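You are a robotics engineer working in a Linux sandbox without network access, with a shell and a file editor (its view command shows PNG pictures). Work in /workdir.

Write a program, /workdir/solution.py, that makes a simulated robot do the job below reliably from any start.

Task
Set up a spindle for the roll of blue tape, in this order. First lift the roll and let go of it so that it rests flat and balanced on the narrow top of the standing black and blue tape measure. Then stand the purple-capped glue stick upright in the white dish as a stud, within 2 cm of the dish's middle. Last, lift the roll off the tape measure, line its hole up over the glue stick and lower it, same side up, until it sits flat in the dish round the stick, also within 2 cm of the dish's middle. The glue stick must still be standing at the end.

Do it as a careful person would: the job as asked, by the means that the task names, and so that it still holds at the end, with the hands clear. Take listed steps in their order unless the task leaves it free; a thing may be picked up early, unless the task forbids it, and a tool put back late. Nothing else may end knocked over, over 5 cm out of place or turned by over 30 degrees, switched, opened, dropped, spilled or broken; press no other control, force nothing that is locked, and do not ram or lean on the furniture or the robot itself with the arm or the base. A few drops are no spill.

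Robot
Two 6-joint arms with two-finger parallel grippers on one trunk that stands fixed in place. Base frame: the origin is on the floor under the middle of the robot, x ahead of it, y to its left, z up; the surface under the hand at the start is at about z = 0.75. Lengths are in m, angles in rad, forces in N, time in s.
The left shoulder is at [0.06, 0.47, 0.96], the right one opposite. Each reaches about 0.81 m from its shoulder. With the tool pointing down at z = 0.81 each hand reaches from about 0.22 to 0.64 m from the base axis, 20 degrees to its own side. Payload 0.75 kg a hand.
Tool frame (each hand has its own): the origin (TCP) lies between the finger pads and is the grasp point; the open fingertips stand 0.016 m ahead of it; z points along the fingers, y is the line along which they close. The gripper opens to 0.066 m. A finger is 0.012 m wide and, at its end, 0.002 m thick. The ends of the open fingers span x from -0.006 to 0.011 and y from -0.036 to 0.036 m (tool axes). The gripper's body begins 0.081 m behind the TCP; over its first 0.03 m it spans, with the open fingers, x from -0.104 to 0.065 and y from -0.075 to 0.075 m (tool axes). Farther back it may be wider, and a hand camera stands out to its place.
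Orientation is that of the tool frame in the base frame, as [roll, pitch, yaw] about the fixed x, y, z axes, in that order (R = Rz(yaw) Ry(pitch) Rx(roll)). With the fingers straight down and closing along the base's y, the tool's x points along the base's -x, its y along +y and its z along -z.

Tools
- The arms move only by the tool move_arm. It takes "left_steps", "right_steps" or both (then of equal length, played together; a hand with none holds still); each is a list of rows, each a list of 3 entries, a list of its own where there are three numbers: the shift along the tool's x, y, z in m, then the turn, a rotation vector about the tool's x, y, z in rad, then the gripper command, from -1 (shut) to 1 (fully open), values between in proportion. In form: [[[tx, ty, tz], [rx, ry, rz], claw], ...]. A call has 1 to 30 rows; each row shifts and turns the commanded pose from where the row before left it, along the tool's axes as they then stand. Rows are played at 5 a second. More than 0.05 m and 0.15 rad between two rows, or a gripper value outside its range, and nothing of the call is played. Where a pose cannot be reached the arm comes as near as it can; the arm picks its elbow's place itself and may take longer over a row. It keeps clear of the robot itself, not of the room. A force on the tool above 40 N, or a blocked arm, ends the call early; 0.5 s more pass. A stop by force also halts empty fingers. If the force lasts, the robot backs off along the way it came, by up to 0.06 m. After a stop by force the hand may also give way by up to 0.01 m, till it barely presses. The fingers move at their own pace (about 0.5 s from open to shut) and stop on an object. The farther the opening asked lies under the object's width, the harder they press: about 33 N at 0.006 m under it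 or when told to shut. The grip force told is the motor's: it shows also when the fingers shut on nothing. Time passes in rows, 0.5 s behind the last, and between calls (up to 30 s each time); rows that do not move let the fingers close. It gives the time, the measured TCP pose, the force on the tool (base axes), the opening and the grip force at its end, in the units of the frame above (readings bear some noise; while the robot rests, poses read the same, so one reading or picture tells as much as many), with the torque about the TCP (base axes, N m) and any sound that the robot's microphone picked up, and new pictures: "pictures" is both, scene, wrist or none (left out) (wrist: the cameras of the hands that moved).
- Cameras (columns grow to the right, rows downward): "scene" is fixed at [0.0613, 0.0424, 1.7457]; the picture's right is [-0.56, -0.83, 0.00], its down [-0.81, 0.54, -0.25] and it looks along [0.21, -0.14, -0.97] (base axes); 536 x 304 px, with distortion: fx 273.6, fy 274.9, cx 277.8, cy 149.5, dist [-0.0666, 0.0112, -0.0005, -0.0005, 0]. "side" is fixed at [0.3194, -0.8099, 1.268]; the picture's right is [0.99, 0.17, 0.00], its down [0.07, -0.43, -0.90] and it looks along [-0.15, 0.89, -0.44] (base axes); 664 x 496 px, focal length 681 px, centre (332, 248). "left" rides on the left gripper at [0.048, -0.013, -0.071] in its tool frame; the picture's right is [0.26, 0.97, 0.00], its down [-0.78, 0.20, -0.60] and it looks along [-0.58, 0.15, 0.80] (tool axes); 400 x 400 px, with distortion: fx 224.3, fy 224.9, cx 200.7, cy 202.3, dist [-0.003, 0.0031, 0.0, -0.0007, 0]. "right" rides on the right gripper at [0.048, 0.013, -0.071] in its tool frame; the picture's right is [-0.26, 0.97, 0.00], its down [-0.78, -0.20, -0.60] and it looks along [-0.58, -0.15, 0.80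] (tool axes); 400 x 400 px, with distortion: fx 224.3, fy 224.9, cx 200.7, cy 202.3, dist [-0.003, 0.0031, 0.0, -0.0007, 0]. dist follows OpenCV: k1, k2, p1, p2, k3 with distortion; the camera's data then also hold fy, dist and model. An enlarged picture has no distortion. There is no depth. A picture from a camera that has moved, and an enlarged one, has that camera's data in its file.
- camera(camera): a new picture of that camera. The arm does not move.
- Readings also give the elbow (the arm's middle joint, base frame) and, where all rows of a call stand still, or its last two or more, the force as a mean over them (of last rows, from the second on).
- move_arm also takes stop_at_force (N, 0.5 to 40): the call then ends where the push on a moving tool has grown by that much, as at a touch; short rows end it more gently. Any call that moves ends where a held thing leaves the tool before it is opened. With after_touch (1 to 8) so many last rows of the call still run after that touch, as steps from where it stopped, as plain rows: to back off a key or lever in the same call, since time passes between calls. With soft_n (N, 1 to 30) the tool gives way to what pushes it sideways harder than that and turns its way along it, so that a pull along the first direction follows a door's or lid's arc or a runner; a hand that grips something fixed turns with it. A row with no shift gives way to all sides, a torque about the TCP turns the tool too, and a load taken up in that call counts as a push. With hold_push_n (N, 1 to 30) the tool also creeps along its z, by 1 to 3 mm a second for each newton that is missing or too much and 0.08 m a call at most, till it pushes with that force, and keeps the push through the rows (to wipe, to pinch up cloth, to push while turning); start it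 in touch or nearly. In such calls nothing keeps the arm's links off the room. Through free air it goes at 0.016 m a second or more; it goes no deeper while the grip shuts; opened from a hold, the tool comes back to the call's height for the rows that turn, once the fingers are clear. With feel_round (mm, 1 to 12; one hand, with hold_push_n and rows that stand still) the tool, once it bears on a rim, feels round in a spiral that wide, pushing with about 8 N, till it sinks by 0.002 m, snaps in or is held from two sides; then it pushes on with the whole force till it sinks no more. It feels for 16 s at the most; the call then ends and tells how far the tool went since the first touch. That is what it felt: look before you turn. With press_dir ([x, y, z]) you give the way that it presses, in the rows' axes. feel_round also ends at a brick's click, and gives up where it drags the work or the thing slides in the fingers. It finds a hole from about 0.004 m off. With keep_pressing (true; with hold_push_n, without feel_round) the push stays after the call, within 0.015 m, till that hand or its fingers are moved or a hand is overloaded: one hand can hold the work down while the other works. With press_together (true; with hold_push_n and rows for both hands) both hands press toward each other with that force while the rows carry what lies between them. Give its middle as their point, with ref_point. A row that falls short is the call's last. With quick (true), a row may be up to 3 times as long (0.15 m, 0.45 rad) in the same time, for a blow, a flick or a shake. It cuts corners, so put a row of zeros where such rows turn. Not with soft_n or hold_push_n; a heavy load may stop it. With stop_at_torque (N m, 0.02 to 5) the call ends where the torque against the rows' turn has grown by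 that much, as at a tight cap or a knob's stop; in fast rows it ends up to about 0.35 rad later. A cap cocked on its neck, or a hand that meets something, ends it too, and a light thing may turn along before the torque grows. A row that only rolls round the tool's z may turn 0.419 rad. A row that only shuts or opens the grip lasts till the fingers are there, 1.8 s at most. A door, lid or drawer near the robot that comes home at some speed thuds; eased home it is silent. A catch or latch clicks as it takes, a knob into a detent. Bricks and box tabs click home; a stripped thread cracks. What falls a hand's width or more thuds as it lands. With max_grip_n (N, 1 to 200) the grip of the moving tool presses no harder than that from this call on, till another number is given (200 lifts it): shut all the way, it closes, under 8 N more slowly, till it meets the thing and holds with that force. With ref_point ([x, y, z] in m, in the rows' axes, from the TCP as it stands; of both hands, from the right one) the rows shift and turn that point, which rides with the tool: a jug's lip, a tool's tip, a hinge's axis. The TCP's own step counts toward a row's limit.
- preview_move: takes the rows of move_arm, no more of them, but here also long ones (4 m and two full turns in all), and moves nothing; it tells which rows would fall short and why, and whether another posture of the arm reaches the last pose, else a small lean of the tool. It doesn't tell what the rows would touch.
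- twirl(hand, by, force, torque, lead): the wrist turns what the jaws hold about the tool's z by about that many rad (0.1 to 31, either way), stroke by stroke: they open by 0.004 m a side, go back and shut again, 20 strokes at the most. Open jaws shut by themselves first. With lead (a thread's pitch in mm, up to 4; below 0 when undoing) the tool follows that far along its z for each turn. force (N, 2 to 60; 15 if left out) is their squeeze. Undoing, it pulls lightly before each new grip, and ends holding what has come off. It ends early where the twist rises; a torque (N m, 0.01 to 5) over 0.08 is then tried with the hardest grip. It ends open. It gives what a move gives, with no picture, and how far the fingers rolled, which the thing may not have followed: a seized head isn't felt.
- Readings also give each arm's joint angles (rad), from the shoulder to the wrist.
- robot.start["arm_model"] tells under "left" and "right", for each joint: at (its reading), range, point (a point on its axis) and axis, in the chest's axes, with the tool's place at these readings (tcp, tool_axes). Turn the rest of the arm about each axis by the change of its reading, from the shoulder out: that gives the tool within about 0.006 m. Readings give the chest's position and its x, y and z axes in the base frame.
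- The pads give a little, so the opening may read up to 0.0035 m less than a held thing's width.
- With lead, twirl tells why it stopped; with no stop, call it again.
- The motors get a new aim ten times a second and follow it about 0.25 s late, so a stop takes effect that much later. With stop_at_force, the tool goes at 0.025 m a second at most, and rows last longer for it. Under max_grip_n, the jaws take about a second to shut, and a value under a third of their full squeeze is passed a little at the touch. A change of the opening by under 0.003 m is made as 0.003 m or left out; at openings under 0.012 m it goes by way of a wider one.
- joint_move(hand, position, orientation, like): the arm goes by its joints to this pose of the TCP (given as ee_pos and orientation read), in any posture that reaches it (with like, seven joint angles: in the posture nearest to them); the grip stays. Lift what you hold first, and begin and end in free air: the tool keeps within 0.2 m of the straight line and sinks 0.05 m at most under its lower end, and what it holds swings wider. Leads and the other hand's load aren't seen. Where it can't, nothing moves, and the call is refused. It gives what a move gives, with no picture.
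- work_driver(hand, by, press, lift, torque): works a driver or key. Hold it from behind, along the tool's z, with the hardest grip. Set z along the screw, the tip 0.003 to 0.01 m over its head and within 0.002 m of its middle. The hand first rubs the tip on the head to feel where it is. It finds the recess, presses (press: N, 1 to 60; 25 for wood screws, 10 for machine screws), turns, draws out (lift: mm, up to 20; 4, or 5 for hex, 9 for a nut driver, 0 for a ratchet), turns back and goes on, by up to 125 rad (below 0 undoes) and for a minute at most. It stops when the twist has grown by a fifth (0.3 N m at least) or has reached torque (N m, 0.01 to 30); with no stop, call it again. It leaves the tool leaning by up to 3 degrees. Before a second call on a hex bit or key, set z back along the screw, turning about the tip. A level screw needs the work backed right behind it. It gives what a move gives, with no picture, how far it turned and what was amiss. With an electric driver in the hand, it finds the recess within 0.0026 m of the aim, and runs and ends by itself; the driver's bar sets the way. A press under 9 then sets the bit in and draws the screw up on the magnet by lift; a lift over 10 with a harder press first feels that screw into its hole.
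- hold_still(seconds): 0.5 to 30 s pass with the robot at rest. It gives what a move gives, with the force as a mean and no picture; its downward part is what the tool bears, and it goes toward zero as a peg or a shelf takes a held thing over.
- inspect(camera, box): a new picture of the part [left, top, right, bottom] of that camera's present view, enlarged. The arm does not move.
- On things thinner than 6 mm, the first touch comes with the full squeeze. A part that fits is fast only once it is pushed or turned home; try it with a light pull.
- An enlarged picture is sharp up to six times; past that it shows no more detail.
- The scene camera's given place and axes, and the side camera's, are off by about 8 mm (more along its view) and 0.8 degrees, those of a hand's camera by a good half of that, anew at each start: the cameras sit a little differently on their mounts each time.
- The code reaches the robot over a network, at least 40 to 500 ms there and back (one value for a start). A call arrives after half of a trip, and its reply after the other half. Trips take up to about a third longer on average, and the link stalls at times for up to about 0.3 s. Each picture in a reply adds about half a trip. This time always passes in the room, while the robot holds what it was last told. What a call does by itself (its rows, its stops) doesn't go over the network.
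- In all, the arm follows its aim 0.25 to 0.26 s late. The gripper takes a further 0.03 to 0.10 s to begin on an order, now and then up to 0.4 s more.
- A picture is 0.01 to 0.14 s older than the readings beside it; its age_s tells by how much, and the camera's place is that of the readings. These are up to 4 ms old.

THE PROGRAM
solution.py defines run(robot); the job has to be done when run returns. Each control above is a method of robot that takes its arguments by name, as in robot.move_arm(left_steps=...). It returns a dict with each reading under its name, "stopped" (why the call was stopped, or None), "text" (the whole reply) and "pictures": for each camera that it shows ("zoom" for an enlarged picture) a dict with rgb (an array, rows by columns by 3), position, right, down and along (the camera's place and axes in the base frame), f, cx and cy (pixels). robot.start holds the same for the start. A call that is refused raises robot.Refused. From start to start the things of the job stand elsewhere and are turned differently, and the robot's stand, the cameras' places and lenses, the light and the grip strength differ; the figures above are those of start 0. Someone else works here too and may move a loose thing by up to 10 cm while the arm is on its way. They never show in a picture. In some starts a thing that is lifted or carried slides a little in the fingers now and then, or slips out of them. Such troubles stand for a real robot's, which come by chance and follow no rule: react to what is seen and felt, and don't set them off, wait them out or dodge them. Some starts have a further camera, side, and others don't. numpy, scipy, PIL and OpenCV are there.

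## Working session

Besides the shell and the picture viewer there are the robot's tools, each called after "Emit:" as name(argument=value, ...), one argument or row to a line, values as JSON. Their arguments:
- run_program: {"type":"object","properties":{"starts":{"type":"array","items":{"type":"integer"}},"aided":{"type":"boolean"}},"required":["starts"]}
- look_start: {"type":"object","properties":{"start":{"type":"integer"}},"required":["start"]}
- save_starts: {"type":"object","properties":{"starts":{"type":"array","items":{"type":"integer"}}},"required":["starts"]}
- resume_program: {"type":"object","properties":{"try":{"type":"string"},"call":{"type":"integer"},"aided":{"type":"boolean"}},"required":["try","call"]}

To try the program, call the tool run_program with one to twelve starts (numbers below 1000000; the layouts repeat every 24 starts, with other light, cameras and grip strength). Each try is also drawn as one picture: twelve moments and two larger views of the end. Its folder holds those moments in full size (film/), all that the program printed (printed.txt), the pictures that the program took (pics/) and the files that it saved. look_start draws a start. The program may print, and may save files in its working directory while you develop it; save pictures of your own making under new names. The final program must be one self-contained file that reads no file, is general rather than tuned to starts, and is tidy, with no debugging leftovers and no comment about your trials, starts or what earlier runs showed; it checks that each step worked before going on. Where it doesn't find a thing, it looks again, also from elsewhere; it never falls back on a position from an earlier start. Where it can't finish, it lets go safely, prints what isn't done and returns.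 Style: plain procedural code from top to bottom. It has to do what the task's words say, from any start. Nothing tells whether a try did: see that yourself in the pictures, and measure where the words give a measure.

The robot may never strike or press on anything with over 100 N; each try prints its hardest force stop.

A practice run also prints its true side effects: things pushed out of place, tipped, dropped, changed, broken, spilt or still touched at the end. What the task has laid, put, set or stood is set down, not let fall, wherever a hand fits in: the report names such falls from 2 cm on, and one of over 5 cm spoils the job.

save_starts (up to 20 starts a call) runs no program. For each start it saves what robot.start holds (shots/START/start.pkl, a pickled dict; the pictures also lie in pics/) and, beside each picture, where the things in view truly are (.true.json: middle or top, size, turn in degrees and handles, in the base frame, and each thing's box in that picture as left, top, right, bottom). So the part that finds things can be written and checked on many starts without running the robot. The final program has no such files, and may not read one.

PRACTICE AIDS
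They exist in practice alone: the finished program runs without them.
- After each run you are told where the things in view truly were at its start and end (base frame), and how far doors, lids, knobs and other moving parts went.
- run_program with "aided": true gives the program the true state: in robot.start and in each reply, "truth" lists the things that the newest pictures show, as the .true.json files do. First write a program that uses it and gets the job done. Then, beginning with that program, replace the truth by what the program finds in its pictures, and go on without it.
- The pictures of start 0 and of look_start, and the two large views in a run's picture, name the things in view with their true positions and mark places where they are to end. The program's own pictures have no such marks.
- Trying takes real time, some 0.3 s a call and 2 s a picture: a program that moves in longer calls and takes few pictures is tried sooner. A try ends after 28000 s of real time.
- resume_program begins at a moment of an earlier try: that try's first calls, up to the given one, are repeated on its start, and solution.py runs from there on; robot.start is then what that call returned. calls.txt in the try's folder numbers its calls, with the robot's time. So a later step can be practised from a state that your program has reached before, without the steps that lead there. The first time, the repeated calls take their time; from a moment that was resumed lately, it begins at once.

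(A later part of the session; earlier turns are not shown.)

```bash
cd /workdir && wc -l src/*.py && cat src/a_see.py
```

```text
  317 src/a_see.py
  581 src/b_act.py
   70 src/dev.py
   20 src/probe.py
  988 total
"""Set up a spindle: the roll onto the tape measure, the glue stick into the dish, the roll over the stick.

Things are found by colour and measured by fitting their known outlines to the pictures. The hand cameras
also measure the bend (how far the true hand lies from its readings) and how a thing sits in the fingers.
Poses are 4 x 4 matrices. A belief is (bend, pose of a thing, covariance of the two).
"""
import cv2
import numpy as np
from scipy.ndimage import gaussian_filter1d
from scipy.spatial.distance import cdist
from scipy.spatial.transform import Rotation

ROLL, MEASURE, STICK, DISH = 'roll', 'tape measure', 'glue stick', 'dish'
TABLE = 0.75
DISH_FLOOR = TABLE + 0.0075
MEASURE_TOP = TABLE + 0.0665
STEPS = ((ROLL, MEASURE), (STICK, DISH), (ROLL, STICK))
HALF_HEIGHT = {ROLL: 0.0095, MEASURE: 0.0347, STICK: 0.0485, DISH: 0.0107}
WIDTH = {ROLL: 0.061, STICK: 0.024}
SHOULDER = {'left': np.array([0.06, 0.47, 0.96]), 'right': np.array([0.06, -0.47, 0.96])}
STICK_ROOM = 0.071  # how far behind the grasp point the stick may reach before it meets the gripper
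WRIST = 0.2  # from the wrist's middle to the grasp point
PLATFORM_EDGE = (0.18, 0.832)  # x and z of the edge of the robot's own platform, which the arm keeps clear of
GOOD_FIT = 0.55
UP = np.array([0.0, 0.0, 1.0])
EYE = np.eye(4)
inv, norm = np.linalg.inv, np.linalg.norm


# ---------------------------------------------------------------- geometry

def frame(position=(0, 0, 0), turn=(0, 0, 0)):
    pose = np.zeros(np.shape(turn)[:-1] + (4, 4)) + EYE
    pose[..., :3, :3] = Rotation.from_rotvec(turn).as_matrix()
    pose[..., :3, 3] = position
    return pose


def nudged(pose, change):
    """The pose shifted by change[:3] and turned by change[3:] about its own origin."""
    result = frame(turn=change[..., 3:]) @ pose
    result[..., :3, 3] = pose[:3, 3] + change[..., :3]
    return result


def raised(pose, height):
    return frame(height * UP) @ pose


def moved_to(pose, place):
    """The pose, slid along the table to the place."""
    return frame((place - pose)[:3, 3] * (1, 1, 0)) @ pose


def carried(pose, points):
    return points @ pose[..., :3, :3].swapaxes(-1, -2) + pose[..., None, :3, 3]


def tilt(pose):
    return np.degrees(np.arccos(np.clip(pose[2, 2], -1, 1)))


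def apart(a, b):
    return norm(a[:2, 3] - b[:2, 3])


def grid(*axes):
    return np.stack(np.meshgrid(*axes, indexing='ij'), -1).reshape(-1, len(axes))


def spread(bend=(0, 0), shift=(0, 0, 0), turn=(0, 0, 0)):
    """A belief's covariance from the bend's shift and turn and the thing's shifts and turns (mm and degrees)."""
    deviation = np.r_[np.repeat(bend, 3), shift, turn] * np.tile(np.repeat([0.001, np.pi / 180], 3), 2)
    return np.diag(deviation ** 2 + 1e-12)


# ---------------------------------------------------------------- shapes
# A shape lists convex parts from back to front: (corner points, colour, sign, side). The sign is 1 where the
# colour lies inside the part's outline, -1 where it lies outside, and 0 for a part that only hides others.
# A part with a side shows only from that direction; a part with no colour is left out of the search.

def lathe(*rings, corners=48):
    """A round body from (radius, height) pairs in mm."""
    angle = np.arange(corners) * 2 * np.pi / corners
    return np.concatenate([np.c_[r * np.cos(angle), r * np.sin(angle), np.full(corners, z)] for r, z in rings]) / 1000


def measure_shape():
    """The tape measure: an arched case, a blue disc on each side, a belt clip and a blue slider on its +x shoulder."""
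    angle = np.arange(0, 201, 10)
    radius = np.interp(angle, range(0, 201, 20), [36, 34.7, 35.8, 34.4, 32.7, 31.4, 31.6, 32.8, 33, 32.7, 36.4])
    arch = np.c_[radius * np.cos(np.radians(angle)) - 1.7, radius * np.sin(np.radians(angle))]
    profile = np.r_[arch, [(-35.8, -28.9), (-33.2, -33), (32.6, -33), (35.9, -25.2)]]
    layers = ((0.962, -15.6), (1, -13.4), (1, 13.4), (0.962, 15.6))
    shape = [(np.concatenate([np.insert(size * profile, 1, y, axis=1) for size, y in layers]) / 1000, 'dark', 1, None)]
    for side in (-1, 1):
        disc = carried(frame((-0.0018, 0, 0.0008), (-side * np.pi / 2, 0, 0)), lathe((26.4, 15.6), (25.9, 18.7)))
        shape.append((disc, None, 1, np.array([0, side, 0])))
    shape.append((grid((-11.3, 10.5), (18, 20), (-19.5, 26.5)) / 1000, None, 0, None))
    oval = 1000 * lathe((1, 0), corners=24)
    oval = np.sign(oval) * abs(oval) ** 0.7
    slider = np.r_[oval * (9.4, 7.2, 0), oval * (8.5, 8, 0) + 2.5 * UP] / 1000
    shoulder = frame((0.0212, 0, 0.0261), (0, 0.63, 0))
    return shape + [(carried(shoulder, slider), 'blue', 1, shoulder[:3, 2])]


def finger(side, gap, *depths):
    """Cross-sections of a finger at these depths behind its tip, in the tool frame."""
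    tip = np.array([(6, 0, 16), (-4, 0, 16), (6, 1.6, 16), (-4, 1.6, 16)]) / 1000
    taper = np.array([(8.8, 2.9, -30), (-10.4, 2.9, -30), (5.7, 13.9, -30), (-10.4, 13.9, -30)]) / 30
    return (np.concatenate([tip + taper * depth for depth in depths]) + (0, gap / 2, 0)) * (1, side, 1)


CAP = ((8.9, 48.5), (11.4, 47), (12.4, 45.2), (12.5, 42), (12.4, 10.2))
SHAPES = {
    ROLL: [(lathe((31, -9.5), (31, 9.5)), None, 1, None), (lathe((31, 9.5)), 'blue', 1, None),
           (lathe((20.4, 9.5)), 'blue', -1, None)],
    MEASURE: measure_shape(),
    STICK: [(lathe(*CAP, (12.45, -48.5)), None, 0, None), (lathe(*CAP), 'purple', 1, None)],
    DISH: [(lathe((54.2, 12), (55, 10.7), (53.8, 9.1), (41.8, -5), (35, -12)), 'white', 1, None)],
}
FALLEN_STICK = [(SHAPES[STICK][0][0], 'white', 1, None), SHAPES[STICK][1]]


def fallen(pose):
    return tilt(pose) > 45


def shape_of(name, pose):
    return FALLEN_STICK if name == STICK and fallen(pose) else SHAPES[name]


def body(name, pose):
    return carried(pose, SHAPES[name][0][0])


# ---------------------------------------------------------------- pictures
# A view is a picture with its camera at base @ bend @ mount, and a mask of the pixels that nothing known hides.

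def project(view, points):
    return view['f'] * points[..., :2] / np.maximum(points[..., 2:], 0.005) + (view['cx'] - 0.5, view['cy'] - 0.5)


def sample(image, pixels):
    pixels = pixels.astype(np.float32)
    return cv2.remap(image, pixels[..., 0], pixels[..., 1], cv2.INTER_LINEAR)


def warmth(rgb, colour=None):
    """High on the wooden table, lower on white, black and blue; for purple, low on purple alone."""
    return np.log(rgb + 8) @ ((-1, 2, -1) if colour == 'purple' else (1, 0, -1))


def colour_map(rgb, colour):
    """How well each pixel has the named colour, from 0 to 1."""
    def ramp(value, none, full):
        return np.clip((value - none) / (full - none), 0, 1)

    red, green, blue = np.log(rgb + 8).transpose(2, 0, 1)
    if colour == 'blue':
        return ramp(blue - red, 0, 0.5) * ramp(green - red, -0.15, 0.1)
    if colour == 'purple':
        return ramp(np.minimum(red, blue) - green, 0.05, 0.3)
    shade = ramp(rgb.mean(2), 35, 90) if colour == 'white' else ramp(rgb.mean(2), 220, 120)
    return ramp(red - blue, 0.8, 0.35) * shade


def camera_pose(picture):
    axes = np.column_stack([picture['right'], picture['down'], picture['along']])
    return frame(picture['position'], Rotation.from_matrix(axes).as_rotvec())


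def to_camera(view, bend):
    return inv(view['base'] @ bend @ view['mount'])


def silhouette(view, points):
    hull = cv2.convexHull(np.round(project(view, points)).astype(np.int32))
    return cv2.fillConvexPoly(np.zeros_like(view['free']), hull, 1)


def without(free, mask, margin):
    return free & (1 - cv2.dilate(mask, np.ones((2 * margin + 1,) * 2, np.uint8)))


def cover(view, name, seen):
    """Mark what a thing hides; `seen` is its pose before the camera."""
    mask = silhouette(view, body(name, seen))
    if name == ROLL:
        rims = [silhouette(view, carried(seen, lathe((17, z)))) for z in (-9.5, 9.5)]
        mask &= 1 - (rims[0] & rims[1])
    view['free'] = without(view['free'], mask, 4)


# ---------------------------------------------------------------- finding and measuring

def faces(seen, points, side):
    """Whether a part that shows from one side only has that side toward the camera."""
    ray = inv(seen)[..., :3, 3] - points.mean(0)
    return side is None or ray @ side > 0.15 * norm(ray, axis=-1)


def likeness(view, shape, seen):
    """For many poses before the camera: how well the parts' colours end at their outlines."""
    angle = np.arange(12) * np.pi / 6
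    ways = np.c_[np.cos(angle), np.sin(angle)]
    margin = (0.003 * view['f'] / np.maximum(seen[:, 2, 3], 0.05) + 0.7)[:, None, None] * ways
    total = np.ones(len(seen))
    for points, colour, sign, side in shape:
        if colour:
            image = colour_map(view['rgb'], colour)
            pixels = project(view, carried(seen, points[::1 + len(points) // 40]))
            rim = np.take_along_axis(pixels, (pixels @ ways.T).argmax(1)[..., None], 1)
            contrast = sign * (sample(image, rim - margin) - sample(image, rim + margin))
            shown = (sample(view['free'], rim).T * faces(seen, points, side)).T
            total *= np.maximum(np.where(shown, contrast, 0.3 * (side is not None)).mean(1), 0)
    return total


def candidates(view, bend, shape, rests, spots):
    """The three likeliest poses of a shape that lies in one of the given ways at one of the given spots."""
    points, colour = shape[-1][:2]
    world = to_camera(view, bend)
    size = norm(points.std(0)) * view['f'] / max(world[2] @ (*spots.mean(0), TABLE, 1), 0.1)
    hint = cv2.GaussianBlur(colour_map(view['rgb'], colour) * view['free'], (0, 0), 0.7 * size)
    poses, scores = [], []
    for rest in rests:
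        trial = np.repeat(rest[None], len(spots), 0)
        trial[:, :2, 3] = spots
        trial = trial[sample(hint, project(view, carried(world @ trial, points.mean(0)[None])))[:, 0] > 0.08]
        if len(trial):
            poses.extend(trial)
            scores.extend(likeness(view, shape, world @ trial))
    best = []
    for i in np.argsort(scores)[::-1]:
        if len(best) == 3 or scores[i] < 0.03:
            break
        if all(apart(poses[i], pose) > 0.015 for pose in best):
            best.append(poses[i])
    return best


def outline(view, seen, points, spacing):
    """Evenly spread points on a convex part's outline, with their outward normals in the picture."""
    pixels = project(view, carried(seen, points))
    hull = cv2.convexHull(pixels.astype(np.float32), returnPoints=False)[:, 0]
    hull = np.r_[hull, hull[0]]
    sides = np.diff(pixels[hull], axis=0)
    length = norm(sides, axis=1) + 1e-9
    way = np.r_[0, np.cumsum(length)]
    spots = np.linspace(0, way[-1], int(np.clip(way[-1] / spacing, 12, 300)), endpoint=False)
    i = np.searchsorted(way, spots, 'right') - 1
    share = ((spots - way[i]) / length[i])[:, None]
    return points[hull[i]] * (1 - share) + points[hull[i + 1]] * share, sides[i, ::-1] * (1, -1) / length[i, None]


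def edge_offsets(view, pixels, normals, reach, colour, sign):
    """How far along each normal the clearest step from cool to warm lies; nan where there is none."""
    steps = np.arange(-reach - 4, reach + 4.01, 0.5)
    lines = pixels[:, None] + normals[:, None] * steps[:, None]
    colours = sample(view['rgb'], lines)
    slope = 2 * norm(gaussian_filter1d(colours, 2, axis=1, order=1), axis=2)
    warming = 2 * sign * gaussian_filter1d(warmth(colours, colour), 2.5, axis=1, order=1)
    score = (np.sqrt(slope) * warming * sample(view['free'], lines) / (1 + (steps / reach) ** 2))[:, 8:-8]
    rows = np.arange(len(pixels))
    near = score.argmax(1)[:, None] + np.arange(3, 14)
    best = near[rows, slope[rows[:, None], near].argmax(1)]
    before, peak, after = (slope[rows, best + i] for i in (-1, 0, 1))
    offset = steps[best] + 0.25 * (before - after) / np.minimum(before - 2 * peak + after, -1e-6)
    return np.where((score.max(1) > 0.02) & (peak >= np.maximum(before, after)), offset, np.nan)


def match_outlines(view, shape, seen, reach, spacing):
    """The visible outline points of a shape, their normals, and the pixels of the edges found for them."""
    free, matches = view['free'], [np.zeros((0, 7))]
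    core = silhouette(view, carried(seen, shape[0][0]))
    for points, colour, sign, side in reversed(shape):
        if sign:
            shown = free if faces(seen, points, side) else without(free, core, 1)
            spots, normals = outline(view, seen, points, spacing)
            pixels = project(view, carried(seen, spots))
            edges = pixels + normals * edge_offsets(view, pixels, normals, reach, colour, sign)[:, None]
            matches.append(np.c_[spots, normals, edges][sample(shown, pixels[None])[0] > 0])
        free = without(free, silhouette(view, carried(seen, points)), 2)
    return np.split(np.concatenate(matches), [3, 5], axis=1)


def fit(view, shape, belief, least=35, anywhere=False):
    """Update a belief from a picture; with `anywhere`, its place on the table is a mere first guess. Also gives
    the share of the visible outline points that lie on edges, counted out of no fewer than `least`."""
    bend, pose, covariance = belief
    prior = inv(covariance + spread(shift=(100 * anywhere, 100 * anywhere, 0)))

    def seen(change):
        return to_camera(view, nudged(bend, change[..., :6])) @ nudged(pose, change[..., 6:])

    def refine(change, reach):
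        mm = 0.001 * view['f'] / max(seen(change)[2, 3], 0.05)
        for width in np.maximum(reach * mm * np.array([1, 0.8, 0.5, 0.3, 0.2, 0.1]), 3):
            spots, normals, edges = match_outlines(view, shape, seen(change), width, 1.5 * mm)
            visible, found = len(spots), ~np.isnan(edges[:, 0])
            if found.sum() < 12:
                return belief, 0.0
            for _ in range(3):
                trials = seen(change + 1e-6 * np.eye(13, 12, -1))
                misses = ((project(view, carried(trials, spots)) - edges) * normals).sum(2)[:, found]
                miss, slopes = misses[0], (misses[1:] - misses[0]) / 1e-6
                weight = 1 / (1 + (4 * miss / width) ** 2) / (mm + 1) ** 2
                information = slopes * weight @ slopes.T + prior
                change = change - np.linalg.solve(information, slopes @ (weight * miss) + prior @ change)
        share = (abs(miss) < 0.3 * mm + 0.5).sum() / max(visible, least)
        return (nudged(bend, change[:6]), nudged(pose, change[6:]), inv(information)), share

    guesses = np.random.default_rng(0).normal(size=(4000, 12)) @ np.linalg.cholesky(covariance).T
    likeliest = guesses[likeness(view, shape, seen(guesses)).argmax()]
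    results = [refine(np.zeros(12), 1.5), refine(np.zeros(12), 6), refine(likeliest, 3)]
    return max(results, key=lambda result: result[1])
```

```bash
cd /workdir && cat src/b_act.py | head -420
```

```text
# ---------------------------------------------------------------- moving
# The arm lags behind its commands, so every move is reckoned from the latest reading.

def tool(w, hand):
    reading = w['reading']
    return frame(reading[f'{hand}_ee_pos'], Rotation.from_euler('xyz', reading[f'{hand}_orientation']).as_rotvec())


def holding(w, hand):
    return w['held'] is not None and w['hand'] == hand


def feel_grasp(w, hand):
    name = w['held']
    if holding(w, hand) and abs(w['reading'][f'{hand}_finger_gap'] - WIDTH[name]) > 0.008:
        w['held'] = None
        raise RuntimeError(f'the {name} is not in the fingers')


def move(w, hand, goal, pace=0.025):
    """Command the difference between the goal and the reading. Gives what is still left of it."""
    now = tool(w, hand)
    shift = goal[:3, 3] - now[:3, 3]
    turn = Rotation.from_matrix(now[:3, :3].T @ goal[:3, :3]).as_rotvec()
    count = min(30, 1 + int(max(norm(shift) / pace, norm(turn) / 0.1)))
    rows = [[(shift @ (now @ frame(turn=turn * i / count))[:3, :3] / count).tolist(), (turn / count).tolist(),
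             w['claw'][hand]] for i in range(count)]
    w['reading'] = w['robot'].move_arm(**{f'{hand}_steps': rows})
    feel_grasp(w, hand)
    return goal[:3, 3] - tool(w, hand)[:3, 3]


def creep(w, hand, goal, drop, pull):
    """One step down that also takes up a share of the sideways miss, the outward part of it by the wrist alone.
    False if it meets more than the joints' friction, which is learnt from the steps that go freely."""
    now = tool(w, hand)
    miss = pull * (goal - now)[:3, 3] * (1, 1, 0)
    swing = np.cross(outward(hand, now), UP) * (miss @ outward(hand, now)) / WRIST
    short = -move(w, hand, nudged(now, np.r_[miss - drop * UP, swing]), pace=0.006)[2]
    push = w['reading'][f'{hand}_wrist_force'][2]
    if drop > 0.003 and short < 0.25 * drop:
        w['friction'].append(push)
    return push < max(np.percentile(w['friction'], 75), w['friction'][-1]) + 3.5


def height_over(w, hand, goal):
    return tool(w, hand)[2, 3] - goal[2, 3]


def set_claw(w, hand, claw):
    w['claw'][hand] = claw
    w['reading'] = w['robot'].move_arm(**{f'{hand}_steps': [[[0, 0, 0], [0, 0, 0], claw]] * 3})
    return w['reading'][f'{hand}_finger_gap']


def safe_level(w, hand, pose):
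    """The pose, raised if need be so that the hand and its load clear everything on the table."""
    points = np.r_[HAND, body(w['held'], w['grasp'])] if holding(w, hand) else HAND
    return raised(pose, max(0, TABLE + 0.125 - carried(pose, points)[:, 2].min()))


def rise(w, hand):
    """Go straight up to the safe level. Till the friction of shoulder and elbow has turned round, the wrist alone
    follows and swings the hand inward, so the first steps are short and aim outward."""
    start = tool(w, hand)
    height, stuck = safe_level(w, hand, start)[2, 3] - start[2, 3], 1.0
    for _ in range(45):
        risen = height_over(w, hand, start)
        if risen > height - 0.008:
            return
        step = 0.0025 if risen < 0.017 < height - 0.008 else min(0.02, height - risen)
        creep(w, hand, frame(0.5 * step * stuck * outward(hand, start)) @ start, -step, pull=0.8)
        stuck = np.clip(1 - (height_over(w, hand, start) - risen) / step, 0, 1)
    raise RuntimeError(f'the {hand} arm does not rise')


def outward(hand, pose):
    return frame(turn=bearing(hand, pose) * UP)[:3, 0]


def bearing(hand, pose):
    """The direction from a hand's shoulder to a pose."""
    return np.arctan2(*(pose[:2, 3] - SHOULDER[hand][:2])[::-1])


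def twist(hand, pose):
    """How far a tool pose is turned on the wrist."""
    return np.angle(complex(pose[1, 1], -pose[0, 1]) / np.exp(1j * bearing(hand, pose)))


def wrist(pose):
    return pose[:3, 3] - WRIST * pose[:3, 2]


def within_reach(hand, pose):
    """The pose, drawn toward the shoulder if need be."""
    arm = wrist(pose) - SHOULDER[hand]
    beyond = max(0, 1 - np.sqrt(0.6 ** 2 - arm[2] ** 2) / norm(arm[:2]))
    return frame(-beyond * arm * (1, 1, 0)) @ pose


def travel(w, hand, goal):
    """Go to a pose at or above the safe level; a long turn goes by way of the straight wrist."""
    rise(w, hand)
    now, way = tool(w, hand), [goal]
    if abs(twist(hand, goal) - twist(hand, now)) > 1.8:
        way = [nudged(pose, np.r_[0, 0, 0, -twist(hand, pose) * UP]) for pose in (now, goal)] + way
    for pose in way:
        pose = within_reach(hand, safe_level(w, hand, pose))
        for _ in range(4):
            if norm(move(w, hand, pose)) < 0.02:
                break
        else:
            raise RuntimeError(f'the {hand} arm does not get where it should')


def park_others(w, busy=None):
    for hand, shoulder in SHOULDER.items():
        goal = frame((0.3, 0.5 * np.sign(shoulder[1]), 1.03), (0, np.pi, 0))
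        if hand != busy and norm(tool(w, hand)[:3, 3] - goal[:3, 3]) > 0.04:
            travel(w, hand, goal)


# ---------------------------------------------------------------- looking

def snap(w, camera, points=None, margin=0.015):
    """A view without distortion: all that the camera sees, or enlarged round the given points."""
    lens = w['robot'].start['pictures'][camera]
    on_hand = camera in SHOULDER
    view = dict(lens, base=tool(w, camera) if on_hand else camera_pose(lens), mount=w['mount'].get(camera, EYE))
    whole = np.array(lens['rgb'].shape[1::-1])
    middle = half = whole / 2
    if points is not None:
        points = carried(to_camera(view, w['bend'].get(camera, EYE)), points)
        pixels = project(view, points)
        size = np.ptp(pixels, axis=0) / 2 + margin * lens['f'] / max(points[:, 2].mean(), 0.01)
        half = half * np.clip((size / half).max(), 1 / 6, 1)
        middle = np.clip((pixels.min(0) + pixels.max(0)) / 2, half, whole - half)
    box = np.round(np.r_[middle - half, middle + half]).astype(int).tolist()
    picture = w['robot'].inspect(camera=camera, box=box)['pictures']['zoom']
    rgb = picture['rgb'].astype(np.float32)
    view.update(picture, rgb=rgb, free=np.pad(np.ones_like(rgb[2:-2, 2:-2, 0], np.uint8), 2))
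    if on_hand:
        view['base'] = camera_pose(picture) @ inv(w['given mount'][camera])
        for side in (-1, 1):
            points = carried(inv(view['mount']), finger(side, w['reading'][f'{camera}_finger_gap'], 0, 0.06))
            view['free'] = without(view['free'], silhouette(view, points), 4)
    return view


def look(w, camera, points=None, margin=0.015):
    """Like snap, with what the hand's load hides marked too."""
    view = snap(w, camera, points, margin)
    if holding(w, camera):
        cover(view, w['held'], inv(view['mount']) @ w['grasp'])
    return view


def look_out(w, hand, across):
    """Hold a hand camera over the table, this far to the hand's own side."""
    park_others(w, hand)
    travel(w, hand, frame((0.28, across * np.sign(SHOULDER[hand][1]), 1.03), (0, np.pi + 0.25, 0)))


def calibrate(w, hand):
    """Find the hand camera's true place on the hand from the fingertips, seen against the bare table."""
    for across, claw in grid((0.3, 0.2, 0.4, 0.1), (1, 0.2)).tolist():
        look_out(w, hand, across)
        gap = set_claw(w, hand, claw)
        shape = [(finger(side, gap, 0, 0.02), 'dark', 1, None) for side in (-1, 1)]
        shape += [(finger(side, gap, 0.018, 0.05), None, 0, None) for side in (-1, 1)]
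        view = snap(w, hand, carried(tool(w, hand), np.r_[shape[0][0], shape[1][0]]), 0.008)
        view.update(base=EYE, free=np.ones_like(view['free']))
        belief, share = fit(view, shape, (EYE, EYE, spread(shift=(10, 10, 10))))
        if share > 0.85:
            w['mount'][hand] = inv(belief[1]) @ w['given mount'][hand]
            w['bend'][hand] = EYE
            set_claw(w, hand, 1)
            return
    raise RuntimeError(f'the {hand} fingertips cannot be made out')


def resting_poses(name):
    """The ways in which a thing may lie, in groups that differ only by a turn about the vertical."""
    turns = [frame(turn=turn * UP) for turn in np.arange(0, 2 * np.pi, 0.3)]
    upright = frame((TABLE + HALF_HEIGHT[name]) * UP)
    if name == MEASURE:
        return [turns @ upright]
    if name == STICK:
        return [[upright], turns @ frame((TABLE + WIDTH[name] / 2) * UP, (0, np.pi / 2, 0))]
    return [[upright], [raised(upright, MEASURE_TOP - TABLE)]] if name == ROLL else [[upright]]


def first_belief(w, camera, name, pose):
    bend = w['bend'].get(camera, EYE)
    doubt = (8, 0) if camera not in SHOULDER else (8, 2.5) if bend is EYE else (6, 1.5)
    if name in WIDTH and DISH in w['pose'] and apart(pose, w['pose'][DISH]) < 0.045 and pose[2, 3] < MEASURE_TOP:
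        pose = raised(pose, DISH_FLOOR - TABLE)
    lean = 2 if pose[2, 3] > MEASURE_TOP else 0.3
    return bend, pose, spread(doubt, (10, 10, 0.5), (lean, lean, 10 if name == MEASURE or fallen(pose) else 0))


def search(w, camera, view, name, spots):
    """Look for a thing in a view and check the candidates in enlarged ones. Gives a belief, or None."""
    bend, best, best_share = w['bend'].get(camera, EYE), None, GOOD_FIT - 0.04
    for rests in resting_poses(name):
        shape = shape_of(name, rests[0])
        for rough in candidates(view, bend, shape, rests, spots) if best_share < 0.85 else ():
            close = look(w, camera, body(name, rough), 0.03)
            near = rough[:2, 3] + grid(*[np.arange(-0.04, 0.041, 0.003)] * 2)
            for pose in candidates(close, bend, shape, rests, near):
                belief, share = fit(close, shape, first_belief(w, camera, name, pose), anywhere=True)
                if share > best_share + 0.04:
                    best, best_share = belief, share
            if best_share > 0.7:
                break
    if best:
        w['pose'][name] = best[1]
    return best


def survey(w):
    """Find all things that lie on the table: from the fixed cameras, and what these miss from the hands."""
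    spots = grid(np.arange(0.15, 0.65, 0.005), np.arange(-0.65, 0.65, 0.005))
    names = [name for name in (DISH, STICK, ROLL, MEASURE) if name != w['held']]
    missing = list(names)
    lookouts = [(camera, None) for camera in ('scene', 'side') if camera in w['robot'].start['pictures']]
    for camera, across in lookouts + [(hand, across) for across in (0.1, 0.35) for hand in SHOULDER]:
        if across:
            look_out(w, camera, across)
        else:
            park_others(w)
        view = look(w, camera)
        if camera == 'scene':
            w['overview'] = view
        for name in names:
            if name == MEASURE and name in w['pose'] and ROLL in names and w['pose'][ROLL][2, 3] > MEASURE_TOP:
                w['pose'][name] = moved_to(w['pose'][name], w['pose'][ROLL])
            elif not search(w, camera, view, name, spots):
                continue
            missing = [other for other in missing if other != name]
            if name == ROLL:
                cover(view, name, to_camera(view, w['bend'].get(camera, EYE)) @ w['pose'][name])
        if not missing:
            return
    raise RuntimeError(f'the {missing[0]} is not to be found')


def locate(w, hand, name):
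    """Find a thing near its last known place with the hand camera. Gives a belief, or None."""
    spots = w['pose'][name][:2, 3] + grid(*[np.arange(-0.14, 0.14, 0.004)] * 2)
    belief = search(w, hand, look(w, hand), name, spots)
    if belief:
        w['bend'][hand], w['looked from'] = belief[0], tool(w, hand)
    return belief


def follow(w, hand, name, belief):
    """Update a belief from where the hand is now, if the picture shows the thing. Also gives the fit's share."""
    bend, pose, covariance = belief
    way = norm(tool(w, hand)[:3, 3] - w['looked from'][:3, 3])
    belief = bend, pose, covariance + spread((0.5 + 10 * way, 0.15 + 3 * way))
    better, share = fit(look(w, hand, body(name, pose)), shape_of(name, pose), belief, least=18)
    if share > GOOD_FIT:
        belief = better
    w['bend'][hand], w['pose'][name], w['looked from'] = belief[0], belief[1], tool(w, hand)
    return belief, share


def check_grasp(w, hand):
    """Measure how the held thing sits in the fingers. False if the picture does not show it clearly."""
    name = w['held']
    view = snap(w, hand, body(name, tool(w, hand) @ w['bend'][hand] @ w['grasp']), 0.01)
    belief, share = fit(dict(view, base=EYE), SHAPES[name], (EYE, w['grasp'], spread(shift=(4, 0.5, 4), turn=(1, 8, 0))))
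    if share > GOOD_FIT:
        w['grasp'] = belief[1]
    return share > GOOD_FIT


def confirm(w, hand, names, place):
    """Measure the things that should now stand one round the other at this place."""
    poses = {name: moved_to(w['pose'][name], place) for name in names}
    view = snap(w, hand, np.concatenate([body(name, pose) for name, pose in poses.items()]))
    for name, pose in poses.items():
        belief, share = fit(view, SHAPES[name], (w['bend'][hand], pose, spread((1, 0.3), (6, 6, 3), (4, 4, 0))))
        if share < GOOD_FIT:
            raise RuntimeError(f'the {name} is not where it should be')
        w['pose'][name] = belief[1]
        cover(view, name, to_camera(view, belief[0]) @ belief[1])


# ---------------------------------------------------------------- planning

HAND = np.concatenate([finger(side, 0.066, *np.arange(0, 0.09, 0.01)) for side in (-1, 1)] + [
    grid(np.linspace(-0.104, 0.065, 12), np.linspace(-0.075, 0.075, 11), [-0.081]),
    grid([0.03, 0.05, 0.07], np.linspace(-0.035, 0.035, 5), [-0.06])])


def planned_grasp(name, lean):
    """How a thing is to sit in the fingers so that they lean outward by `lean` when it is upright."""
    along = 0.015 if lean > np.pi / 4 else 0
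    return frame((0.001, 0, 0.01), (0, np.pi + lean, 0)) @ frame(-along * UP)


def tool_for(place, heading, grasp):
    """The tool pose that holds a thing with its middle at the place and its axis along the place's."""
    pose = frame(turn=heading * UP) @ frame(turn=(0, np.pi, 0))
    axis = pose[:3, :3] @ grasp[:3, 2]
    turn = np.cross(axis, place[:3, 2])
    pose = frame(turn=turn * np.arctan2(norm(turn), axis @ place[:3, 2]) / max(norm(turn), 1e-9)) @ pose
    pose[:3, 3] = place[:3, 3] - pose[:3, :3] @ grasp[:3, 3]
    return pose


def best_heading(w, hand, name, grasp, place):
    """The cost and the heading of the easiest way for a hand to hold a thing at this place."""
    others = [body(other, pose)[::2] for other, pose in w['pose'].items()
              if other not in (name, w['held']) and apart(pose, place) > 0.025]
    obstacles = np.concatenate(others + [[(0, 0, 0)]])
    headings = bearing(hand, place) + np.radians(np.arange(-90, 91, 10))
    options = []
    for heading in [np.arctan2(place[1, 2], place[0, 2])] if fallen(place) else headings:
        pose = tool_for(place, heading, grasp)
        stretch = [norm(wrist(pose) + height * UP - SHOULDER[hand]) for height in (0, TABLE + 0.19 - pose[2, 3])]
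        strain = np.interp(stretch, (0, 0.2, 0.22, 0.55, 0.58, 2), (40, 1, 0, 0, 0.9, 300)).max()
        points = carried(pose, HAND)
        room = np.maximum(cdist(points[:, :2], obstacles[:, :2]), points[:, 2:] - obstacles[:, 2]).min()
        off_platform = (points[:, ::2] - PLATFORM_EDGE).max(1).min()
        crowding = 150 * max(0, 0.02 - room) + 300 * max(0, 0.008 - off_platform)
        options.append((abs(twist(hand, pose)) + strain + crowding, heading))
    return min(options)


def best_plan(w, name, target):
    """The cost, hand and grasp for carrying a thing to the target in one go."""
    options = []
    for hand in SHOULDER:
        for lean in np.radians((60, 65, 70) if fallen(w['pose'][name]) else np.arange(0, 26, 5)):
            grasp = planned_grasp(name, lean)
            cost = sum(best_heading(w, hand, name, grasp, place)[0] for place in (w['pose'][name], target))
            options.append((cost + 2 * lean, hand, grasp))
    return min(options, key=lambda option: option[0])


def relay_spot(w, name):
    """A bare place on the table that both hands reach."""
    view = w['overview']
    spots = grid(np.arange(0.27, 0.45, 0.02), np.arange(-0.12, 0.13, 0.02), [TABLE])
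    patch = lathe(*[(radius, 0) for radius in range(5, 56, 5)])
    wood = sample(warmth(view['rgb']), project(view, carried(to_camera(view, EYE), spots[:, None] + patch)))
    clutter = np.median(wood) - np.percentile(wood, 1, axis=1)
    room = cdist(spots[:, :2], [pose[:2, 3] for other, pose in w['pose'].items() if other != name]).min(1)
    stretch = cdist(spots[:, :2], [shoulder[:2] for shoulder in SHOULDER.values()]).max(1)
    cost = 3 * np.maximum(clutter, 0.3) + 20 * np.maximum(0.15 - room, 0) + 10 * np.maximum(stretch - 0.54, 0)
    return frame(spots[cost.argmin()] + HALF_HEIGHT[name] * UP)


def seat(w, name, base):
    """Where a thing is to rest on its base. The roll lies level a little toward the tape measure's slider."""
    pose = w['pose'][base]
    if base == MEASURE:
        return frame((*pose[:2, 3] + 0.0017 * pose[:2, 0], MEASURE_TOP + HALF_HEIGHT[name]))
    return frame((*pose[:2, 3], DISH_FLOOR + HALF_HEIGHT[name]))


def in_place(w, name, base, slack):
    pose, place = w['pose'][name], seat(w, name, base)
    return w['held'] != name and apart(pose, place) < slack and abs(pose - place)[2, 3] < 0.011 and tilt(pose) < 7


def progress(w):
    """How many of the steps the survey bears out."""
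    if not in_place(w, STICK, DISH, 0.04):
        return int(in_place(w, ROLL, MEASURE, 0.04))
    return 2 + in_place(w, ROLL, STICK, 0.04)


# ---------------------------------------------------------------- handling

def sink(w, hand, goal, height):
    """Go down through free air to this height over the goal."""
    for _ in range(12):
        left = height_over(w, hand, goal) - height
        if left < 0.003:
            return
        if norm(move(w, hand, raised(goal, height + max(0, left - 0.02)), pace=0.01)) > 0.03:
            break
    raise RuntimeError(f'the {hand} arm does not get where it should')


def line_up(w, hand, goal, entry):
    """Sink in short steps till the hand is right over the goal, staying above the height `entry`."""
    for _ in range(10):
        miss = (goal - tool(w, hand))[:2, 3]
        if norm(miss) < 0.0015 and abs(miss @ goal[:2, 1]) < 0.0006:
            return
        if height_over(w, hand, goal) < entry + 0.004:
            break
        creep(w, hand, goal, 0.0015, pull=0.8)
    if norm(miss) > 0.003 or abs(miss @ goal[:2, 1]) > 0.0013:
        raise RuntimeError('the hand does not line up')


def lower(w, hand, goal, height, pull):
    """Creep down to this height over the goal, in ever shorter steps. False if the hand meets something before."""
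    aim = height_over(w, hand, goal)
    while (now := height_over(w, hand, goal)) > height + 0.0007:
        drop = min(now - height, 0.012 if now > 0.018 else 0.0035 if abs(now) > 0.005 else 0.002)
        aim -= drop
        if aim < now - 0.045 or not creep(w, hand, goal, drop, pull):
            return False
    return True


def approach(w, name, target):
    """Bring the best hand for the carry over a thing, wherever it now lies. Gives hand, grasp and belief."""
    for _ in range(3):
        expected = w['pose'][name]
```

```bash
cd /workdir && cat src/b_act.py | tail -n +421; cat src/dev.py; cat mk.sh
```

```text
        cost, hand, grasp = best_plan(w, name, target)
        if cost > 3:
            cost, hand, grasp = best_plan(w, name, relay_spot(w, name))
        _p(f'>> {name} by {hand} cost {cost:.2f} lean {180 - tilt(grasp):.0f}')
        park_others(w, hand)
        heading = best_heading(w, hand, name, grasp, expected)[1]
        travel(w, hand, raised(tool_for(expected, heading, grasp), 0.125))
        belief = locate(w, hand, name)
        if not belief:
            break
        if apart(belief[1], expected) < 0.035 and belief[1][:3, 2] @ expected[:3, 2] > 0.8:
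            return hand, grasp, belief
    raise RuntimeError(f'the {name} is not where it was')


def pick(w, name, target):
    hand, grasp, belief = approach(w, name, target)
    heading = best_heading(w, hand, name, grasp, belief[1])[1]
    entry = 0.055 if name == STICK and not fallen(belief[1]) else 0.016

    def goal():
        return tool_for(w['pose'][name], heading, grasp) @ inv(w['bend'][hand])

    for height in (0.04, 0.018):
        sink(w, hand, goal(), entry + height)
        belief, share = follow(w, hand, name, belief)
        if share < GOOD_FIT:
            raise RuntimeError(f'the {name} is not where it was')
    line_up(w, hand, goal(), entry)
    if not lower(w, hand, goal(), 0, pull=0.3) and height_over(w, hand, goal()) > 0.004:
        raise RuntimeError(f'the fingers do not pass the {name}')
    set_claw(w, hand, -1)
    w['held'], w['hand'], w['grasp'] = name, hand, inv(tool(w, hand) @ belief[0]) @ belief[1]
    feel_grasp(w, hand)
    check_grasp(w, hand)
    rise(w, hand)
    check_grasp(w, hand)


def viewpoint(w, hand, pose, point, spot):
    """The tool pose, shifted so that its camera sees the point at this spot of its picture."""
    camera = pose @ w['bend'][hand] @ w['mount'][hand]
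    ray = camera[:3, :3] @ (*spot, 1)
    return frame(point - camera[:3, 3] - ray * (point[2] - camera[2, 3]) / ray[2]) @ pose


def size_up(w, hand, base, above):
    """Measure the base past the load, from both sides of the pose above it. Gives a belief."""
    expected, belief = w['pose'][base], None
    across, up = (0.2, 0.4) if base == DISH else (0.55, 0.55)
    for side in (-1, 1, -1):
        sight = carried(w['pose'][base], SHAPES[base][1 if base == STICK else 0][0]).mean(0)
        travel(w, hand, viewpoint(w, hand, safe_level(w, hand, above), sight, (side * across, -up)))
        if belief:
            belief, share = follow(w, hand, base, belief)
            if share > GOOD_FIT:
                return belief
        check_grasp(w, hand)
        belief = locate(w, hand, base)
        if belief and (apart(belief[1], expected) > 0.06 or fallen(belief[1])):
            break
    raise RuntimeError(f'the {base} is not where it was')


def put(w, base):
    """Set the held thing down on its base, or with no base on a relay spot."""
    name, hand = w['held'], w['hand']
    place = seat(w, name, base) if base else relay_spot(w, name)
    heading = best_heading(w, hand, name, w['grasp'], place)[1]
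    entry = 2 * HALF_HEIGHT[STICK] if base == STICK else 0.002

    def goal():
        return tool_for(seat(w, name, base) if base else place, heading, w['grasp']) @ inv(w['bend'][hand])

    belief = size_up(w, hand, base, raised(goal(), entry + 0.06)) if base else None
    travel(w, hand, raised(goal(), entry + 0.06))
    sighted = not base
    for height in (0.05, 0.035, 0.022, 0.012):
        sink(w, hand, goal(), entry + height)
        check_grasp(w, hand)
        if base:
            belief, share = follow(w, hand, base, belief)
            sighted = share > GOOD_FIT or (sighted and base == STICK)
    if not sighted:
        raise RuntimeError(f'the {base} is not where it was')
    if base:
        line_up(w, hand, goal(), entry)
    if base == MEASURE and lower(w, hand, goal(), 0.006, pull=0.7):
        belief = follow(w, hand, base, belief)[0]
    last = 0.001 if base else -0.012
    if base == STICK:
        last = max(last, 2 * HALF_HEIGHT[STICK] - HALF_HEIGHT[ROLL] - STICK_ROOM - w['grasp'][2, 3])
    touched = not lower(w, hand, goal(), last, pull=0.6)
    if not (base or touched) or height_over(w, hand, goal()) > 0.011:
        raise RuntimeError(f'the {name} does not come to rest where it should')
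    if touched:
        creep(w, hand, goal(), -0.004, pull=0)
    for _ in range(6):
        if base == MEASURE and apart(goal(), tool(w, hand)) > 0.0007:
            creep(w, hand, goal(), 0, pull=0.7)
    _p(f'>> touch {touched} at {1000 * height_over(w, hand, goal()):.1f}')
    w['pose'][name] = tool(w, hand) @ w['bend'][hand] @ w['grasp']
    w['held'] = None
    set_claw(w, hand, 1)
    rise(w, hand)
    confirm(w, hand, {DISH: (STICK, DISH), STICK: (STICK, ROLL, DISH)}.get(base, (name,)), w['pose'][name])
    _p(f">> {name} put on {base}: off {1000 * (w['pose'][name] - (seat(w, name, base) if base else place))[:3, 3]} mm, tilt {tilt(w['pose'][name]):.1f}")


def transfer(w, name, base):
    """Carry a thing to its base, or to a relay spot if the hand does not reach there. True if it is on its base."""
    if w['held'] is None:
        pick(w, name, seat(w, name, base))
    direct = w['held'] == name and best_heading(w, w['hand'], name, w['grasp'], seat(w, name, base))[0] < 3
    put(w, base if direct and tilt(w['grasp']) > 135 else None)
    if base == STICK and not in_place(w, name, DISH, 0.016):
        return False
    return in_place(w, name, base, 0.008 if base == DISH else 0.012)


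def attempt(w, action, *arguments):
    """Do something that may go wrong. Gives its result, or None after saying what went wrong."""
    try:
        return action(w, *arguments)
    except (RuntimeError, w['robot'].Refused) as trouble:
        print(f'Setback: {trouble}.')
        for hand in SHOULDER:
            if w['claw'][hand] < 1 and not holding(w, hand):
                set_claw(w, hand, 1)


def work(w):
    """Look at the table and go on with the first step that is still open. True once none is left."""
    for hand in SHOULDER:
        if hand not in w['bend']:
            calibrate(w, hand)
    survey(w)
    if progress(w) < w['done']:
        print('DEMOTED', w['done'], progress(w))
    w['done'] = min(w['done'], progress(w))
    if w['done'] == len(STEPS):
        return True
    w['done'] += transfer(w, *STEPS[w['done']])
    return False


def run(robot):
    w = dict(robot=robot, reading=robot.start, claw=dict.fromkeys(SHOULDER, 1), bend={}, pose={}, held=None,
             friction=[6.0], done=0)
    w['given mount'] = {hand: inv(tool(w, hand)) @ camera_pose(robot.start['pictures'][hand]) for hand in SHOULDER}
    w['mount'] = dict(w['given mount'])
    for _ in range(12):
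        if attempt(w, work):
            print('The spindle is set up.')
            return
    for _ in range(3):
        if w['held']:
            attempt(w, put, None)
    attempt(w, park_others)
    for name, base in STEPS[w['done']:]:
        print(f'Not done: putting the {name} on the {base}.')


# ======================= development wrapper (not part of the final program)
import pickle as _pk, traceback as _tb, sys as _sys, time as _time
np.set_printoptions(precision=1, suppress=True, linewidth=200)
_TN={ROLL:'insulating tape',MEASURE:'tape measure',STICK:'glue stick',DISH:'trinket dish'}
_D=dict(truth={},log=[],n=0,out=open('dev.txt','w'),calls=0,w=None)
def _p(*a): print(*a,file=_D['out'],flush=True)
_print=print
def print(*a,**k):
    _print(*a,**k)
    if 'file' not in k: _print('>>',*a,file=_D['out'],flush=True)
class _Spy:
    def __init__(s,r): s.r=r; s.start=r.start; s.Refused=r.Refused; s.note(r.start)
    def note(s,o):
        t=o.get('truth')
        if isinstance(t,dict): t=t.get('things')
        for x in t or []: _D['truth'][x['name']]=dict(x,call=_D['calls'])
    def __getattr__(s,k):
        def f(**a):
            _D['calls']+=1
            o=getattr(s.r,k)(**a); s.note(o)
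            if o.get('stopped'): _p('   STOPPED',o['stopped'],'|',o['text'][:200].replace('\n',' '))
            elif 'sound' in o.get('text','').lower(): _p('   SOUND',[l for l in o['text'].split('\n') if 'sound' in l.lower()])
            return o
        return f
def _tr(name):
    t=_D['truth'].get(_TN.get(name))
    return '' if not t else f"T[{t['call']}] {np.array(t['centre'])*1e3} tilt {t.get('tilt')} yaw {t.get('yaw')}"
def _rv(T): return np.degrees(Rotation.from_matrix(T[:3,:3]).as_rotvec())
_fit=fit
def _draw(view,shape,b,label):
    im=(255*(view['rgb'][...,::-1]/255)**.7).astype(np.uint8).copy()
    im[view['free']==0]=(im[view['free']==0]*.7+(40,0,0)).astype(np.uint8)
    seen=to_camera(view,b[0])@b[1];mm=.001*view['f']/max(seen[2,3],.05)
    try:
        sp,n,e=match_outlines(view,shape,seen,max(3,.5*mm),1.5*mm);u=project(view,carried(seen,sp));r=((u-e)*n).sum(1)
        for a,x in zip(u,r): cv2.circle(im,tuple(np.round(a).astype(int).tolist()),1,(0,255,0) if abs(x)<.3*mm+.5 else (0,0,255),-1)
    except Exception as ex: label+=' ERR'
    cv2.putText(im,label,(3,14),0,.5,(0,255,255),1);return im
def _note(view,shape,belief,b,q,who):
    name=next((n for n in SHAPES if SHAPES[n] is shape),STICK if shape is FALLEN_STICK else 'other');k=_D['n'];_D['n']+=1
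    cv2.imwrite(f'd{k:03}.jpg',_draw(view,shape,b,f'{k} {who} {name} {q:.2f}'))
    _D['log'].append(dict(k=k,who=who,name=name,shape=shape if name=='other' or shape is FALLEN_STICK else None,view=dict(view,rgb=view['rgb'].astype(np.uint8)),prior=belief,post=b,share=q,truth=dict(_D['truth']),call=_D['calls']))
    rel=inv(view['base']@b[0])@b[1];rel0=inv(view['base']@belief[0])@belief[1]
    _p(f"  fit{k} c{_D['calls']} {who} {name} q={q:.2f} pose {b[1][:3,3]*1e3} tilt {tilt(b[1]):.1f} rel {rel[:3,3]*1e3} d {(rel-rel0)[:3,3]*1e3} bend {b[0][:3,3]*1e3} {_rv(b[0])} {_tr(name)}")
def fit(view,shape,belief,*a,**k):
    b,q=_fit(view,shape,belief,*a,**k);who=_sys._getframe(1).f_code.co_name
    _note(view,shape,belief,b,q,who)
    return b,q
_move=move
def move(w,hand,goal,*a,**k):
    _D['w']=w;r=_move(w,hand,goal,*a,**k);T=tool(w,hand);o=goal[:2,3]-SHOULDER[hand][:2];H=frame(turn=np.arctan2(o[1],o[0])*UP)[:3,:3]
    fr=_sys._getframe(1);who=fr.f_code.co_name
    if who=='creep': who=fr.f_back.f_code.co_name;short=T[2,3]-goal[2,3];goal=fr.f_locals['goal'];who+=f' short {short*1e3:.1f}'
    _p(f"c{_D['calls']} t{w['reading']['clock']:.0f} {who} {hand[0]} at {T[:3,3]*1e3} err {H.T@(T[:3,3]-goal[:3,3])*1e3} rot {H.T@_rv(T@inv(goal))} gap {w['reading'][hand+'_finger_gap']*1e3:.1f} F {H.T@w['reading'][hand+'_wrist_force']}")
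    if _WATCH and w['held'] and who.startswith(('lower','put')) and T[2,3]-goal[2,3]<.004:
        v=snap(w,hand);t=_D['truth'].get(_TN[w['held']]);e=(tool(w,hand)@w['bend'][hand]@w['grasp'])[:3,3]
        _D.setdefault('watch',[]).append(dict(view=dict(v,rgb=v['rgb'].astype(np.uint8)),bend=w['bend'][hand],grasp=w['grasp'],pose=dict(w['pose']),truth=dict(_D['truth']),call=_D['calls'],held=w['held'],height=T[2,3]-goal[2,3]))
        _p('      W',w['held'],'est',e*1e3,' '.join(n[:4]+str(np.array(_D['truth'][_TN[n]]['centre'])*1e3)+str(_D['truth'][_TN[n]].get('tilt')) for n in SHAPES if _TN[n] in _D['truth'] and _D['truth'][_TN[n]]['call']==_D['calls']))
    return r
_WATCH=False
_run=run
def run(robot):
    t0=_time.process_time()
    try: _run(_Spy(robot))
    except Exception:
        _print('EXC',_tb.format_exc().strip().split('\n')[-1],[f.name for f in _tb.extract_tb(_sys.exc_info()[2])][2:]);_p(_tb.format_exc())
    finally:
        _pk.dump(_D['log'],open('fits.pkl','wb'));_pk.dump(_D.get('watch',[]),open('watch.pkl','wb'));_print('calls',_D['calls'],'fits',_D['n'],'cpu',round(_time.process_time()-t0))
#!/bin/bash
cd /workdir; if [ "$1" = final ]; then cat src/a_see.py src/b_act.py > solution.py; else cat src/a_see.py src/b_act.py src/dev.py > solution.py; fi
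python3 -m pyflakes solution.py 2>/dev/null; python3 -c "import ast;ast.parse(open('solution.py').read())"
```

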